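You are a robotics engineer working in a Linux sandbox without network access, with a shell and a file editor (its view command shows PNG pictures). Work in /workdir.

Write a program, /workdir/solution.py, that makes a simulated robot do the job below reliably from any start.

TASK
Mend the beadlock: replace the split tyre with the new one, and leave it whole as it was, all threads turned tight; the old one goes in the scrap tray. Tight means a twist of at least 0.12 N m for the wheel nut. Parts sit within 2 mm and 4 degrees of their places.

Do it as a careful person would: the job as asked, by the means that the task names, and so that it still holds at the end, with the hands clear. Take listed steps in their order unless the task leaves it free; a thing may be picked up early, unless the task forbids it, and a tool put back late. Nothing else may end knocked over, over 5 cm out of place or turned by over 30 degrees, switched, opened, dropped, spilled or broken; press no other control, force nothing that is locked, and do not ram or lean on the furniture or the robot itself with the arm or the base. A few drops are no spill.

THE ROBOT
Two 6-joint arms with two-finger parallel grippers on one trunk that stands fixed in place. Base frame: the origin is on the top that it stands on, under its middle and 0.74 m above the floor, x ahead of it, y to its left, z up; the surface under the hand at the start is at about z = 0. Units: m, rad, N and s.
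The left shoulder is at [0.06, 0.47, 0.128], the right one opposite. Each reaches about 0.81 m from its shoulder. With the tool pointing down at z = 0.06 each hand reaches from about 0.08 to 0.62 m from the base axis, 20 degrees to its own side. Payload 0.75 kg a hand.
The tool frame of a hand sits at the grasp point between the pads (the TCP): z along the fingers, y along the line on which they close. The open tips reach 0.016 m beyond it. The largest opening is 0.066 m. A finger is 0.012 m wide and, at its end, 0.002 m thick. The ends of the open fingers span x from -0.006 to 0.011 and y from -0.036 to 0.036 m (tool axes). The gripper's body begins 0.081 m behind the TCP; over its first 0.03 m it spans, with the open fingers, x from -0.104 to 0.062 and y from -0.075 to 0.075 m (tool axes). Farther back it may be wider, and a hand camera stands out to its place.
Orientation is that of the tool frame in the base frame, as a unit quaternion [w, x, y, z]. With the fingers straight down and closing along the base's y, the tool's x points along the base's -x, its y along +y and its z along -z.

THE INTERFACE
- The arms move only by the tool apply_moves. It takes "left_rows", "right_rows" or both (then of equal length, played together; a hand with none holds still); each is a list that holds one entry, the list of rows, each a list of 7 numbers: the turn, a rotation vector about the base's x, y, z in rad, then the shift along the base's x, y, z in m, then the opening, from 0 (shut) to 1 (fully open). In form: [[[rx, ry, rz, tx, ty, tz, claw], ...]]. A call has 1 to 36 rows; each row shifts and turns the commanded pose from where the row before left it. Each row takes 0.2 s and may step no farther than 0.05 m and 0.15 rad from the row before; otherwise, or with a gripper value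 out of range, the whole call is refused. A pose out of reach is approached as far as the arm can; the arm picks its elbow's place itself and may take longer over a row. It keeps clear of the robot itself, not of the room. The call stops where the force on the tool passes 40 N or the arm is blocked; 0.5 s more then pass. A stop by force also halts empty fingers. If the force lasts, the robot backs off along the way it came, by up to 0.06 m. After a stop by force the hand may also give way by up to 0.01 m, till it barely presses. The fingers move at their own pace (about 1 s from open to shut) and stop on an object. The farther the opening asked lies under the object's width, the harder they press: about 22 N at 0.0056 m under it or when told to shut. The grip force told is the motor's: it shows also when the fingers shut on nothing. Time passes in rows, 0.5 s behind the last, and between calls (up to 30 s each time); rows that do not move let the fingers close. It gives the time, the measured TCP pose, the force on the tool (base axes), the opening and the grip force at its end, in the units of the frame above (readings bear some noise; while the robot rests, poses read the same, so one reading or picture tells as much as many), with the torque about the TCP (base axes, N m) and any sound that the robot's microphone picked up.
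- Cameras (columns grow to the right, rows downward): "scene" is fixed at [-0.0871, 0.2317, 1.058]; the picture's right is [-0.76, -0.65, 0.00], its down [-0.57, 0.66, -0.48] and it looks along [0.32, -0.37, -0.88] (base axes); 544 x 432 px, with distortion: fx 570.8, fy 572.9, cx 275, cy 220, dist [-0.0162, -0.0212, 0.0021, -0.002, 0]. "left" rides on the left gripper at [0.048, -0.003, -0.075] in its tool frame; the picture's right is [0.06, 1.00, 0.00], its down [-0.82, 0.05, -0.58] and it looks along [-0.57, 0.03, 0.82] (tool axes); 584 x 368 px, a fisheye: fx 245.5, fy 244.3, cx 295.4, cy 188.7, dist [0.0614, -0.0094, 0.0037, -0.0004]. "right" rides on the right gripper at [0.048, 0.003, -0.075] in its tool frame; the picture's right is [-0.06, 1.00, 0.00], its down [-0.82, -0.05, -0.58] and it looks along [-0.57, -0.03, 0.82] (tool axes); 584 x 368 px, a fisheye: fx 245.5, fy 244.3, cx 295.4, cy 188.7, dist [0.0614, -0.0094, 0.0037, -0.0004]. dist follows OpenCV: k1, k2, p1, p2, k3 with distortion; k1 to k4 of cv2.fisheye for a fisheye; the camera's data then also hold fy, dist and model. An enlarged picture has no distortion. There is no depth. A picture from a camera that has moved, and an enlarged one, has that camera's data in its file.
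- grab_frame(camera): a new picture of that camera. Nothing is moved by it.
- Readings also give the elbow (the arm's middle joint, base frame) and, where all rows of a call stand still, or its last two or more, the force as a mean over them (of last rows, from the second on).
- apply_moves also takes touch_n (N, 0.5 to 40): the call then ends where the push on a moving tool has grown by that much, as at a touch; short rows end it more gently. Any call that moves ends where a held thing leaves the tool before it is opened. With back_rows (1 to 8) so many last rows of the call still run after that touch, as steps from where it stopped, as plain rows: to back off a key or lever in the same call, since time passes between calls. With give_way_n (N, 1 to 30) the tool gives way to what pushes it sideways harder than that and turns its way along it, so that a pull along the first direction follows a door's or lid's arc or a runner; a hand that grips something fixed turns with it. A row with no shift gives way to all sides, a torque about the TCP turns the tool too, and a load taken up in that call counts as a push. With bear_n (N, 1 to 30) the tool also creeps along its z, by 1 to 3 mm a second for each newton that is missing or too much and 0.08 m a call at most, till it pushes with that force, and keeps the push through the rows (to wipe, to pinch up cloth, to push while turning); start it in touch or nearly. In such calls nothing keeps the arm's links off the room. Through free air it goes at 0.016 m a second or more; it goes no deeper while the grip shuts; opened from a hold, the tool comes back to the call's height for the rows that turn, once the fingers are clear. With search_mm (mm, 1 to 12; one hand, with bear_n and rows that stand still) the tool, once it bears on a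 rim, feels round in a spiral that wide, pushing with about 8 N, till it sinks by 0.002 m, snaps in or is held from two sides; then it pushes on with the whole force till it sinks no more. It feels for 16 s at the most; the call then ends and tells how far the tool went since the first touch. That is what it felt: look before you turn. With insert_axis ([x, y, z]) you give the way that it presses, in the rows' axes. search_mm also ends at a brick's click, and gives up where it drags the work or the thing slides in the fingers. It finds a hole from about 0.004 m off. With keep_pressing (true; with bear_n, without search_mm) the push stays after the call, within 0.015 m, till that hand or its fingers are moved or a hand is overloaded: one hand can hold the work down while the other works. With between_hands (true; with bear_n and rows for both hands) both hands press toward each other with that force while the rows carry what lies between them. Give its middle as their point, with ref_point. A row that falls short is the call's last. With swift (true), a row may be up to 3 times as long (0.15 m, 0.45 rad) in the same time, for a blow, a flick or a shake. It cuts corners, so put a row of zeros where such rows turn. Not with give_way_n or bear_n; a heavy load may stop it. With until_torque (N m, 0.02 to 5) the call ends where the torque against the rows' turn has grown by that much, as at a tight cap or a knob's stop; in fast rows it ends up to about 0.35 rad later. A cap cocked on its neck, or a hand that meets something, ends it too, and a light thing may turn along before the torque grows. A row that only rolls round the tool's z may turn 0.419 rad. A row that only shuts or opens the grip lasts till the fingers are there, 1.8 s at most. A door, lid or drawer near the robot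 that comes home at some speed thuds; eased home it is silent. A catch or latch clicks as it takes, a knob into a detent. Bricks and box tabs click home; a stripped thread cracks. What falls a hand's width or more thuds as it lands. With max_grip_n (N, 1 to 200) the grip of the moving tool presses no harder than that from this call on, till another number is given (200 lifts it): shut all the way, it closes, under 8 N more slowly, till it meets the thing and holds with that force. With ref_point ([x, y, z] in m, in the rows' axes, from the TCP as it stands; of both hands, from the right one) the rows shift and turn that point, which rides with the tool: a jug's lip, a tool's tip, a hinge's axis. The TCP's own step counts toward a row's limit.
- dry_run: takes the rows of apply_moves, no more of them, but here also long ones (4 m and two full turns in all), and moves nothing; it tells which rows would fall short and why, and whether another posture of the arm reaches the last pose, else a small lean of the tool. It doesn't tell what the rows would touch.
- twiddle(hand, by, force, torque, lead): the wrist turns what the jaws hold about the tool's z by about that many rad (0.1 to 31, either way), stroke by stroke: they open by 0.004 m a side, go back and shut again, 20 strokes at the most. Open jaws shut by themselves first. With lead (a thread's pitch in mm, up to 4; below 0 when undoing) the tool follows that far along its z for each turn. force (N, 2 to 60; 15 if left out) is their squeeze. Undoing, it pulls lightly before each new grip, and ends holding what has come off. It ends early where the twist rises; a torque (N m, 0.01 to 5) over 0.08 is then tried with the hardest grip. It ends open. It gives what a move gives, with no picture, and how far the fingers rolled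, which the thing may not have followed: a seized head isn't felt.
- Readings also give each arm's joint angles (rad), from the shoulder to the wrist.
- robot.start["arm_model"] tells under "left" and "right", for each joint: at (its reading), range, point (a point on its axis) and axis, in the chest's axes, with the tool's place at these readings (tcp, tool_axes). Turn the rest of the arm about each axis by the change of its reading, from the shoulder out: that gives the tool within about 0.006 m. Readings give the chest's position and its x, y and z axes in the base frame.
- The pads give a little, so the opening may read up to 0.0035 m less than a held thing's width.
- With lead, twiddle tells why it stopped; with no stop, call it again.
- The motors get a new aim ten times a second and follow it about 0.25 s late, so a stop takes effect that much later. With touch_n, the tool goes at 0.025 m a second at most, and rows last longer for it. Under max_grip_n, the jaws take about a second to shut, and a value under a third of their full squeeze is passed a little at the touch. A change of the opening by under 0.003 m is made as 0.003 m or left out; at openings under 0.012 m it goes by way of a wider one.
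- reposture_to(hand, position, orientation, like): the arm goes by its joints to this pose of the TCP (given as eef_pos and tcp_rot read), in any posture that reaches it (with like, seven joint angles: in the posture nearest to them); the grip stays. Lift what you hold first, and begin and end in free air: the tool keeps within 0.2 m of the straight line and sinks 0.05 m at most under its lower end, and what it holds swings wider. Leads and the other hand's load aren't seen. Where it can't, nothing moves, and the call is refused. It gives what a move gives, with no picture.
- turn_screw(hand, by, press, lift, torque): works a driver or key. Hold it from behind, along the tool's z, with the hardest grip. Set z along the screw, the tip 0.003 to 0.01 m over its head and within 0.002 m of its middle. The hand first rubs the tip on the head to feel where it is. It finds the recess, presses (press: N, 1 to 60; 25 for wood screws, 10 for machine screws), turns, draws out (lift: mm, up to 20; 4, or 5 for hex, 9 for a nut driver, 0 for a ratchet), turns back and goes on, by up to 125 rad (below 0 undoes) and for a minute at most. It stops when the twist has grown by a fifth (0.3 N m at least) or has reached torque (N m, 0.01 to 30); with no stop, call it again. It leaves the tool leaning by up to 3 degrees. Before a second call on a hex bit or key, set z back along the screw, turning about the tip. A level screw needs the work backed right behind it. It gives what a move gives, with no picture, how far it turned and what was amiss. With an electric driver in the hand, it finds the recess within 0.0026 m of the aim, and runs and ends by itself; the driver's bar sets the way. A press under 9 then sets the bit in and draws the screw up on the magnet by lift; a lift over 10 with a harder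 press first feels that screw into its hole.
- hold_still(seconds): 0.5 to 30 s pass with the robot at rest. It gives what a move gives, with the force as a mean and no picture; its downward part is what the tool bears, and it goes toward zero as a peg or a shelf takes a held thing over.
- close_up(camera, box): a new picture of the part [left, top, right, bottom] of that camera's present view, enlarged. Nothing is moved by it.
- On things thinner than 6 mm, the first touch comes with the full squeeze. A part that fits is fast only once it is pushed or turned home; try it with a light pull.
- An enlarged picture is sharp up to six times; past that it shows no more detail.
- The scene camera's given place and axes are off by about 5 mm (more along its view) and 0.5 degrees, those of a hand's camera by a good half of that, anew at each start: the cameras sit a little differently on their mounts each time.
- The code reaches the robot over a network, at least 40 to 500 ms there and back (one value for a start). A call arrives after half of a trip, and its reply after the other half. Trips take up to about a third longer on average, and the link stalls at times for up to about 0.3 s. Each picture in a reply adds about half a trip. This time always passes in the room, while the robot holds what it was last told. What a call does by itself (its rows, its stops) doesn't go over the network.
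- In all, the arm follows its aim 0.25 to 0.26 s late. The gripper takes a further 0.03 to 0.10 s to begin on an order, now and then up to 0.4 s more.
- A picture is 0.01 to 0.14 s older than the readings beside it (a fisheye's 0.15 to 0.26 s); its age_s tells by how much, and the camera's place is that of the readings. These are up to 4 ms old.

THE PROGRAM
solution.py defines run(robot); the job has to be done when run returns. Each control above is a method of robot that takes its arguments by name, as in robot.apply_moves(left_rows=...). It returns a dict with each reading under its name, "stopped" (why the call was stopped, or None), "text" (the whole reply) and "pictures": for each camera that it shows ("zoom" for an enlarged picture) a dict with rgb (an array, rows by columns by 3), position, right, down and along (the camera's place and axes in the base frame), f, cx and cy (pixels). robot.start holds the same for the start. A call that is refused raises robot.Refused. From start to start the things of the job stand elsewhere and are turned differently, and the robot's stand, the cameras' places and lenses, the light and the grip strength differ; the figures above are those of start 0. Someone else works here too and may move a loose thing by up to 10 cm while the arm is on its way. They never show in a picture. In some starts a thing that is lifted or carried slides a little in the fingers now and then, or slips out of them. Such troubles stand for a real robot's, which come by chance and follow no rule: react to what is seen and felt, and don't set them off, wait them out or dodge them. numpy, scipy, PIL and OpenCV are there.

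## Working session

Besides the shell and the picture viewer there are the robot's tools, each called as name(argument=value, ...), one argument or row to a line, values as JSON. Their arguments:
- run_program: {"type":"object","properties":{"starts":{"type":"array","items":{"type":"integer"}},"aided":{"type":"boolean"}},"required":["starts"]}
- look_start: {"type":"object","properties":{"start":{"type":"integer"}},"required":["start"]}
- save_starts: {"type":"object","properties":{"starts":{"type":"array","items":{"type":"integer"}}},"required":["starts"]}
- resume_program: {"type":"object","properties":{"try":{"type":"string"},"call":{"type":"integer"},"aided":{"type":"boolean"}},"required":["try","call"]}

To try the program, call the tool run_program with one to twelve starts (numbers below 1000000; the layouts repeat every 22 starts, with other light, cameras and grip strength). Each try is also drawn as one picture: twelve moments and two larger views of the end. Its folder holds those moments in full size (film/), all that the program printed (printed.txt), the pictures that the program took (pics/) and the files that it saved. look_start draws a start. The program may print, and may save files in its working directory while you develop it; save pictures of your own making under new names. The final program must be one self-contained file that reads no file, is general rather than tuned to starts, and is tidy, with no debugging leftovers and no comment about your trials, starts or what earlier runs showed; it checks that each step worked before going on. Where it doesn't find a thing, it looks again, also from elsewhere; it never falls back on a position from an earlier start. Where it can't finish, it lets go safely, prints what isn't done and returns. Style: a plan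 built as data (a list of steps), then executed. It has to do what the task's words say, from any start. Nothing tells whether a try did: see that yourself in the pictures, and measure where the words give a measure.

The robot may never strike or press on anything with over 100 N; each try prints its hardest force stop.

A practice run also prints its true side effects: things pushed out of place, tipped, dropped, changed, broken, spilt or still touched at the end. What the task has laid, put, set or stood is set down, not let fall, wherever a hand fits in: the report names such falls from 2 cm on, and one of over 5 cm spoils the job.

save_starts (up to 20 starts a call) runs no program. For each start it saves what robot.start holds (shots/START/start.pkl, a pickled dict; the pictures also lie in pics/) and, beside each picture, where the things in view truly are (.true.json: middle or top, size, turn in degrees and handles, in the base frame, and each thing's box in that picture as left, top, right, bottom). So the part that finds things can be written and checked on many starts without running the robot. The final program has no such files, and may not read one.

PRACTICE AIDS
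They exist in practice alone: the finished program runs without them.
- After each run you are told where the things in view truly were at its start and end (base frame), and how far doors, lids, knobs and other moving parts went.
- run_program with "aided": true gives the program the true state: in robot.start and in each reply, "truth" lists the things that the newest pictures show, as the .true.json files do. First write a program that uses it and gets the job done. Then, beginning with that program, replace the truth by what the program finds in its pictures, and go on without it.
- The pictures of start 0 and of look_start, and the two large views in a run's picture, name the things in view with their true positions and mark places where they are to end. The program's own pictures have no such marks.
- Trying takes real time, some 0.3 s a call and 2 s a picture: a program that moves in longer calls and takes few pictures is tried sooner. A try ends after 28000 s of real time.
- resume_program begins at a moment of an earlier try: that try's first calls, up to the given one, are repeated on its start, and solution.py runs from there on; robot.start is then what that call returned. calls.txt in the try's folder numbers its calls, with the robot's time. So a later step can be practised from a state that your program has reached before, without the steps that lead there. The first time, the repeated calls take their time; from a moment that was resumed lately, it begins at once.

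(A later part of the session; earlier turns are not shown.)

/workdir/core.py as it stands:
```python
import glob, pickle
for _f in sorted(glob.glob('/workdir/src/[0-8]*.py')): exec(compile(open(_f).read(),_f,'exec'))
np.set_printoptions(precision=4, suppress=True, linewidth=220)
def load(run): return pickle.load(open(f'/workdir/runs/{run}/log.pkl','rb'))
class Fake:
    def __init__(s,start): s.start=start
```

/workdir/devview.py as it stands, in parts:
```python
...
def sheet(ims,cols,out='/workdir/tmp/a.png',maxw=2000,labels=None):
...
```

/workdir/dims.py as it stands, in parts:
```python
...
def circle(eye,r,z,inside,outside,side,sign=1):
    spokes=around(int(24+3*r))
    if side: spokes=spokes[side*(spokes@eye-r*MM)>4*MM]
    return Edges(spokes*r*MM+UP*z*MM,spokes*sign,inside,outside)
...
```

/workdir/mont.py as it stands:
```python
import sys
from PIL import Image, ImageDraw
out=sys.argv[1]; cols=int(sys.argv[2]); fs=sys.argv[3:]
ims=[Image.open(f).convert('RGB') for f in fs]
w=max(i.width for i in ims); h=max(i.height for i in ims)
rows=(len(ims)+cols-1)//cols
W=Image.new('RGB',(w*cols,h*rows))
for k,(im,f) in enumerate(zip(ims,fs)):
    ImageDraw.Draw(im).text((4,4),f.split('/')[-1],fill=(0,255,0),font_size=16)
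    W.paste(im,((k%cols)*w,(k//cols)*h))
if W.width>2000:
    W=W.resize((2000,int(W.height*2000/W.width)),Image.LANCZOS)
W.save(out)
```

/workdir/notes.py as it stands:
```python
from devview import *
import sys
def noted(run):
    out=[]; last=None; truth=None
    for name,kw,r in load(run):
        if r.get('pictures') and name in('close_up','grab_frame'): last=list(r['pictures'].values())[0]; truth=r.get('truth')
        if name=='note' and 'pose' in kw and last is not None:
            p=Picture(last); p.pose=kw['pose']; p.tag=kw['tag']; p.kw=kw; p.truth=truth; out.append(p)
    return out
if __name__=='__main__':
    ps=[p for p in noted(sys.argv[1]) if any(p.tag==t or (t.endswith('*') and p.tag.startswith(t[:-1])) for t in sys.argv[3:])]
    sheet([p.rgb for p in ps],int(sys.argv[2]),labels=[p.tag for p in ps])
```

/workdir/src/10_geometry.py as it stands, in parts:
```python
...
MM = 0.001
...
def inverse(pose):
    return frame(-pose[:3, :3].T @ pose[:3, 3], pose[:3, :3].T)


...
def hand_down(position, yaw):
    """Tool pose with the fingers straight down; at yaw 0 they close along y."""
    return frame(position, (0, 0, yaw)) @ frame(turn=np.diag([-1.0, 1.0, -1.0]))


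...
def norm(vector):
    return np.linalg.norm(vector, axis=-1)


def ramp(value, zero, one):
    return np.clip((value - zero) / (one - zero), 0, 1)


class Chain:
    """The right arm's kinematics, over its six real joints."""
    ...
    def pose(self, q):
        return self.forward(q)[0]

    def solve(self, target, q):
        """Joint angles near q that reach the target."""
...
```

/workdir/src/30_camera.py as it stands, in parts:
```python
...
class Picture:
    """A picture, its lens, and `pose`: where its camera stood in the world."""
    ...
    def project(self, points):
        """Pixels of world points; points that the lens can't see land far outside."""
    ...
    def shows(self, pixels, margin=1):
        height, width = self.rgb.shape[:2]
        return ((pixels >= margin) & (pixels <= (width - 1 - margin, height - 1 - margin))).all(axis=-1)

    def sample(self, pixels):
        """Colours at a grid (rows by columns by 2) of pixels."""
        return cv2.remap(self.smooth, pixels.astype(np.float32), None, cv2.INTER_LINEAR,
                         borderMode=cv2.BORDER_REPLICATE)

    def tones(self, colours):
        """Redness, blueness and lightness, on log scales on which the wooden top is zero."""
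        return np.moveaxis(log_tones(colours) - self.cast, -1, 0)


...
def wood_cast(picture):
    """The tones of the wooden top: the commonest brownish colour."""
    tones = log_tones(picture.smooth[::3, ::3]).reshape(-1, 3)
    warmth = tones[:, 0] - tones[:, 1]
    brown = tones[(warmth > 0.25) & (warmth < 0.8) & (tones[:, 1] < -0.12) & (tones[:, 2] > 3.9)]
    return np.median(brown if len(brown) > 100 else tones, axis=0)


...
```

View /workdir/tmp/a.png

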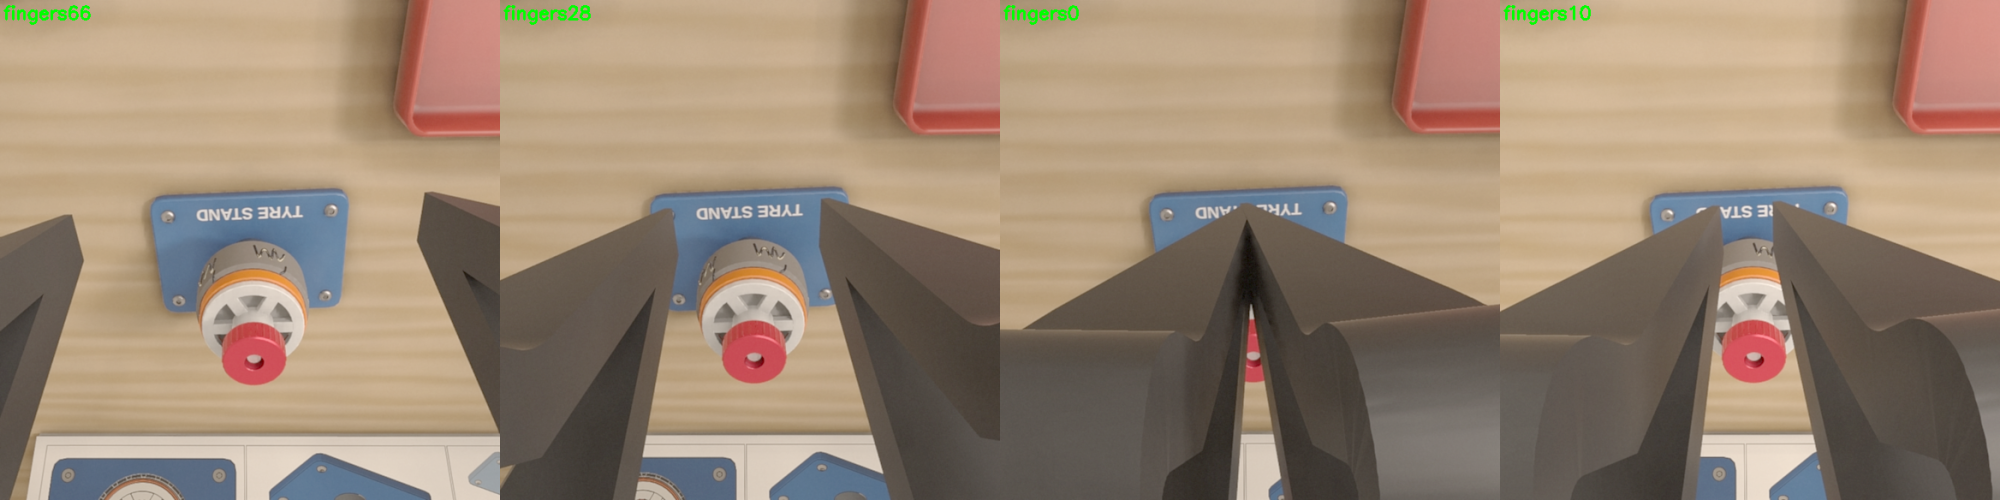

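```bash
cd /workdir && cat > fing.py <<'EOF'
from notes import *
L=load('009_start0'); cast=wood_cast(Picture(L[0][2]['pictures']['right']))
ps=[p for p in noted('009_start0') if p.tag.startswith('fingers')]; W=[66,52.1,27.9,9.9]
ps=ps[:4]
for p in ps: p.cast=cast; p.pose=inverse(p.kw['tool'])@p.pose
print('mount',ps[0].pose[:3,3]*1000)
def backp(p,uv,z=None,y=None):
    d=p.pose[:3,:3]@np.r_[(np.array(uv)-p.centre)/p.focal,1]; o=p.pose[:3,3]
    t=(z*MM-o[2])/d[2] if z is not None else (y*MM-o[1])/d[1]
    return (o+t*d)/MM
s=584/500
p=ps[0]
for uv in((70,215),(83,260),(63,215),(0,245),(30,425),(425,193),(418,240),(433,193),(499,220),(499,430)):
    print(uv,backp(p,np.array(uv)*s,z=16).round(1))
# edges: pairs of points (x, y beyond half opening, z)
def lines(x):
    return [((x[0],x[1],14),(x[2],x[3],-10)), ((4,x[4],x[5]),(-3,x[6],x[7])), ((x[8],x[9],14),(x[10],x[11],-10))]
OUT=[(1,0,0),(0,-1,0),(-1,0,0)]
def pts(x,w,k,sgn,t):
    a,b=np.array(lines(x)[k],float); P=a+(b-a)*t[:,None]; P[:,1]=sgn*(P[:,1]+w/2); return P*MM+[0,x[12]*MM,0]
x=np.array([5.5,3,8,14, 0,16,0,16, -5,0,-8,0, 0.])
t=np.linspace(0,1,25)
for reach in(30,20,12,8,4,3):
    obs=[]
    for p,w in zip(ps,W):
        for k in range(3):
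            for sgn in(1,-1):
                P=pts(x,w,k,sgn,t); px=p.project(P); d=px[-1]-px[0]; n=np.array([d[1],-d[0]])/norm(d)
                inside=p.project(np.array([[0,sgn*(w/2+4),0]])*MM)[0]
                if (inside-px[12])@n>0: n=-n
                st=np.arange(-reach-3,reach+4.); g=px[:,None]+st[None,:,None]*n; c=p.sample(g); l=p.tones(c)[2]; v=c.mean(-1)
                dark=ramp(l,-0.7,-1.0); sl=(v[:,4:-2]-v[:,2:-4])*dark[:,:-6]*(1-dark[:,6:]); b=sl[:,1:-1].argmax(1)+1; r=np.arange(len(b))
                ok=(sl[r,b]>10)&p.shows(px,6); raw=v[:,4:-2]-v[:,2:-4]
                sub=0.5*(raw[r,b-1]-raw[r,b+1])/(raw[r,b-1]-2*raw[r,b]+raw[r,b+1]-1e-9)
                q=px+(st[b+3]+np.clip(sub,-1,1))[:,None]*n
                obs.append((p,w,k,sgn,q[ok]))
    def f(x):
        r=[]
        for p,w,k,sgn,q in obs:
            a,b=p.project(pts(x,w,k,sgn,np.array([0,1.]))); d=(b-a)/norm(b-a); r.append((q-a)@[d[1],-d[0]])
        return np.concatenate(r+[(x-x0)*0.05])
    x0=x.copy(); x=least_squares(f,x,loss='cauchy',f_scale=max(0.5,reach/6)).x
    e=f(x); print(reach,len(e),np.median(abs(e)).round(2),(abs(e)<1).mean().round(2))
print(np.round(lines(x),2),x[12])
ims=[]
for p,w in zip(ps,W):
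    im=(255*(p.rgb/255)**0.55).astype(np.uint8)
    for k in range(3):
        for sgn in(1,-1):
            for q in p.project(pts(x,w,k,sgn,t)): cv2.circle(im,tuple(np.round(q).astype(int).tolist()),1,(0,255,0),-1)
    ims.append(im[150:500])
sheet(ims,2)
EOF
python3 fing.py
```

```text
mount [ 48.7573   0.4808 -75.8478]
(70, 215) [  8.5 -33.3  16. ]
(83, 260) [ -1.3 -33.   16. ]
(63, 215) [  8.6 -34.6  16. ]
(0, 245) [  3.  -48.6  16. ]
(30, 425) [-48.  -57.4  16. ]
(425, 193) [ 8.9 33.5 16. ]
(418, 240) [-0.8 33.6 16. ]
(433, 193) [ 8.9 35.  16. ]
(499, 220) [ 2.6 48.5 16. ]
(499, 430) [-57.   62.2  16. ]
30 474 0.46 0.77
20 527 0.55 0.7
12 528 0.51 0.71
8 525 0.5 0.72
4 529 0.35 0.78
3 517 0.31 0.81
[[[  8.96   3.25  14.  ]
  [ 13.34  15.03 -10.  ]]

 [[  4.    -0.2   15.33]
  [ -3.     0.19  15.61]]

 [[ -1.42   0.08  14.  ]
  [-10.34   2.62 -10.  ]]] 0.2925902720209219
```

View /workdir/tmp/a.png

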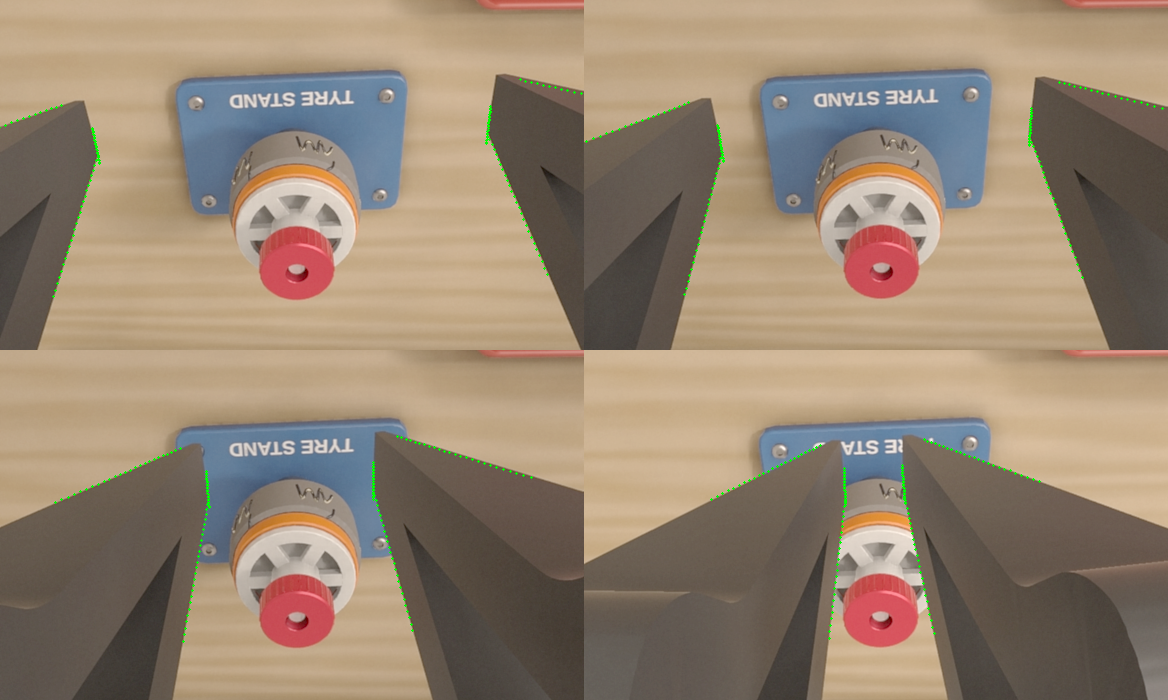

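```bash
cd /workdir && python3 - <<'EOF'
from core import *
import json
for s in range(22):
    st=pickle.load(open(f'shots/{s}/start.pkl','rb')); T={}
    for cam in('scene','right','left'):
        j=json.load(open(f'shots/{s}/pics/000_{cam}.true.json'))
        j=j if isinstance(j,list) else [v for v in j.values() if isinstance(v,list)][0]
        for t in j:
            if 'centre' in t or 'middle' in t: T.setdefault(t['name'],t)
    ch=Chain(st); c=lambda n:np.array(T[n].get('centre',T[n].get('middle')))[:2] if n in T else np.full(2,np.nan)
    S,N,R,Lf=c('wheel nut'),c('new tyre'),c('scrap tray'),c('wheel leaflet'); sh=ch.points[0][:2]
    q0=np.array(st['right_joint angles'])[Chain.JOINTS]
    qs=[ch.solve(hand_down([*N,z],0),q0) for z in(0.027,0.15)] if np.isfinite(N).all() else [q0]
    m=min(np.minimum(q-ch.limits[:,0],ch.limits[:,1]-q)[1:5].min() for q in qs)
    print(s,'S',S,'N',N,'d %.0f'%(norm(N-S)*1e3),'rsh %.0f'%(norm(N-sh)*1e3),'lim %.2f'%m,'R',R,'dRN %.0f'%(norm(N-R)*1e3),'L',Lf,T.get('wheel leaflet',{}).get('yaw'))
print(ch.limits,ch.points)
EOF
python3 mont.py tmp/a.png 6 $(for s in $(seq 0 21); do echo shots/$s/pics/000_right.png; done)
```

```text
0 S [ 0.347 -0.15 ] N [ 0.179 -0.24 ] d 191 rsh 259 lim 0.72 R [ 0.226 -0.016] dRN 229 L [ 0.602 -0.112] -92.0
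1 S [ 0.297 -0.2  ] N [ 0.403 -0.096] d 148 rsh 507 lim 0.58 R [nan nan] dRN nan L [ 0.582 -0.205] -90.0
2 S [ 0.347 -0.15 ] N [ 0.293 -0.037] d 125 rsh 492 lim 0.63 R [ 0.345 -0.325] dRN 293 L [ 0.59  -0.204] -101.0
3 S [ 0.347 -0.15 ] N [ 0.396 -0.335] d 191 rsh 362 lim 0.88 R [ 0.253 -0.02 ] dRN 346 L [ 0.581 -0.168] -89.0
4 S [ 0.247 -0.35 ] N [ 0.137 -0.279] d 131 rsh 206 lim 0.54 R [ 0.279 -0.128] dRN 207 L [ 0.449 -0.448] -94.0
5 S [ 0.247 -0.2  ] N [ 0.315 -0.347] d 162 rsh 283 lim 0.80 R [ 0.311 -0.06 ] dRN 287 L [ 0.513 -0.249] -88.0
6 S [ 0.247 -0.25 ] N [ 0.173 -0.377] d 147 rsh 146 lim 0.36 R [ 0.236 -0.077] dRN 307 L [ 0.457 -0.357] -82.0
7 S [ 0.247 -0.2  ] N [ 0.126 -0.258] d 134 rsh 222 lim 0.59 R [nan nan] dRN nan L [ 0.475 -0.311] -85.0
8 S [ 0.197 -0.25 ] N [ 0.298 -0.266] d 102 rsh 314 lim 0.91 R [ 0.27  -0.045] dRN 223 L [ 0.46  -0.248] -89.0
9 S [ 0.247 -0.2  ] N [ 0.237 -0.319] d 119 rsh 233 lim 0.63 R [nan nan] dRN nan L [ 0.468 -0.297] -89.0
10 S [ 0.247 -0.2  ] N [ 0.244 -0.313] d 113 rsh 242 lim 0.66 R [ 0.209 -0.028] dRN 287 L [ 0.434 -0.193] -92.0
11 S [ 0.347 -0.3  ] N [ 0.251 -0.26 ] d 104 rsh 284 lim 0.81 R [ 0.289 -0.118] dRN 147 L [ 0.545 -0.202] -84.0
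12 S [ 0.247 -0.2  ] N [ 0.229 -0.116] d 86 rsh 392 lim 0.85 R [nan nan] dRN nan L [ 0.432 -0.24 ] -88.0
13 S [ 0.347 -0.2  ] N [ 0.333 -0.334] d 135 rsh 305 lim 0.88 R [nan nan] dRN nan L [nan nan] None
14 S [ 0.197 -0.3  ] N [ 0.113 -0.281] d 86 rsh 196 lim 0.51 R [ 0.176 -0.11 ] dRN 182 L [ 0.411 -0.161] -83.0
15 S [ 0.347 -0.2  ] N [ 0.209 -0.178] d 140 rsh 328 lim 0.90 R [nan nan] dRN nan L [nan nan] None
16 S [ 0.347 -0.2  ] N [ 0.352 -0.323] d 123 rsh 327 lim 0.90 R [ 0.237 -0.107] dRN 245 L [ 0.575 -0.146] -81.0
17 S [ 0.347 -0.3  ] N [ 0.203 -0.33 ] d 147 rsh 200 lim 0.52 R [nan nan] dRN nan L [nan nan] None
18 S [ 0.197 -0.25 ] N [ 0.081 -0.323] d 137 rsh 149 lim 0.37 R [ 0.154 -0.073] dRN 260 L [ 0.417 -0.313] -102.0
19 S [ 0.347 -0.25 ] N [ 0.402 -0.348] d 112 rsh 363 lim 0.88 R [nan nan] dRN nan L [nan nan] None
20 S [ 0.197 -0.25 ] N [ 0.151 -0.351] d 111 rsh 150 lim 0.37 R [ 0.133 -0.11 ] dRN 242 L [ 0.442 -0.254] -101.0
21 S [ 0.247 -0.25 ] N [ 0.248 -0.364] d 114 rsh 216 lim 0.57 R [ 0.133 -0.101] dRN 287 L [ 0.495 -0.307] -88.0
[[-3.0543  3.0543]
 [-1.8151  1.2217]
 [ 0.0349  3.1067]
 [-3.0543  3.0543]
 [-1.8326  2.1991]
 [-3.0543  3.0543]] [[ 0.06   -0.4699  0.0799]
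 [ 0.06   -0.4699  0.1279]
 [ 0.0091 -0.4868  0.4291]
 [ 0.1959 -0.4246  0.4642]
 [ 0.2893 -0.3935  0.4818]
 [ 0.2885 -0.3938  0.377 ]]
```

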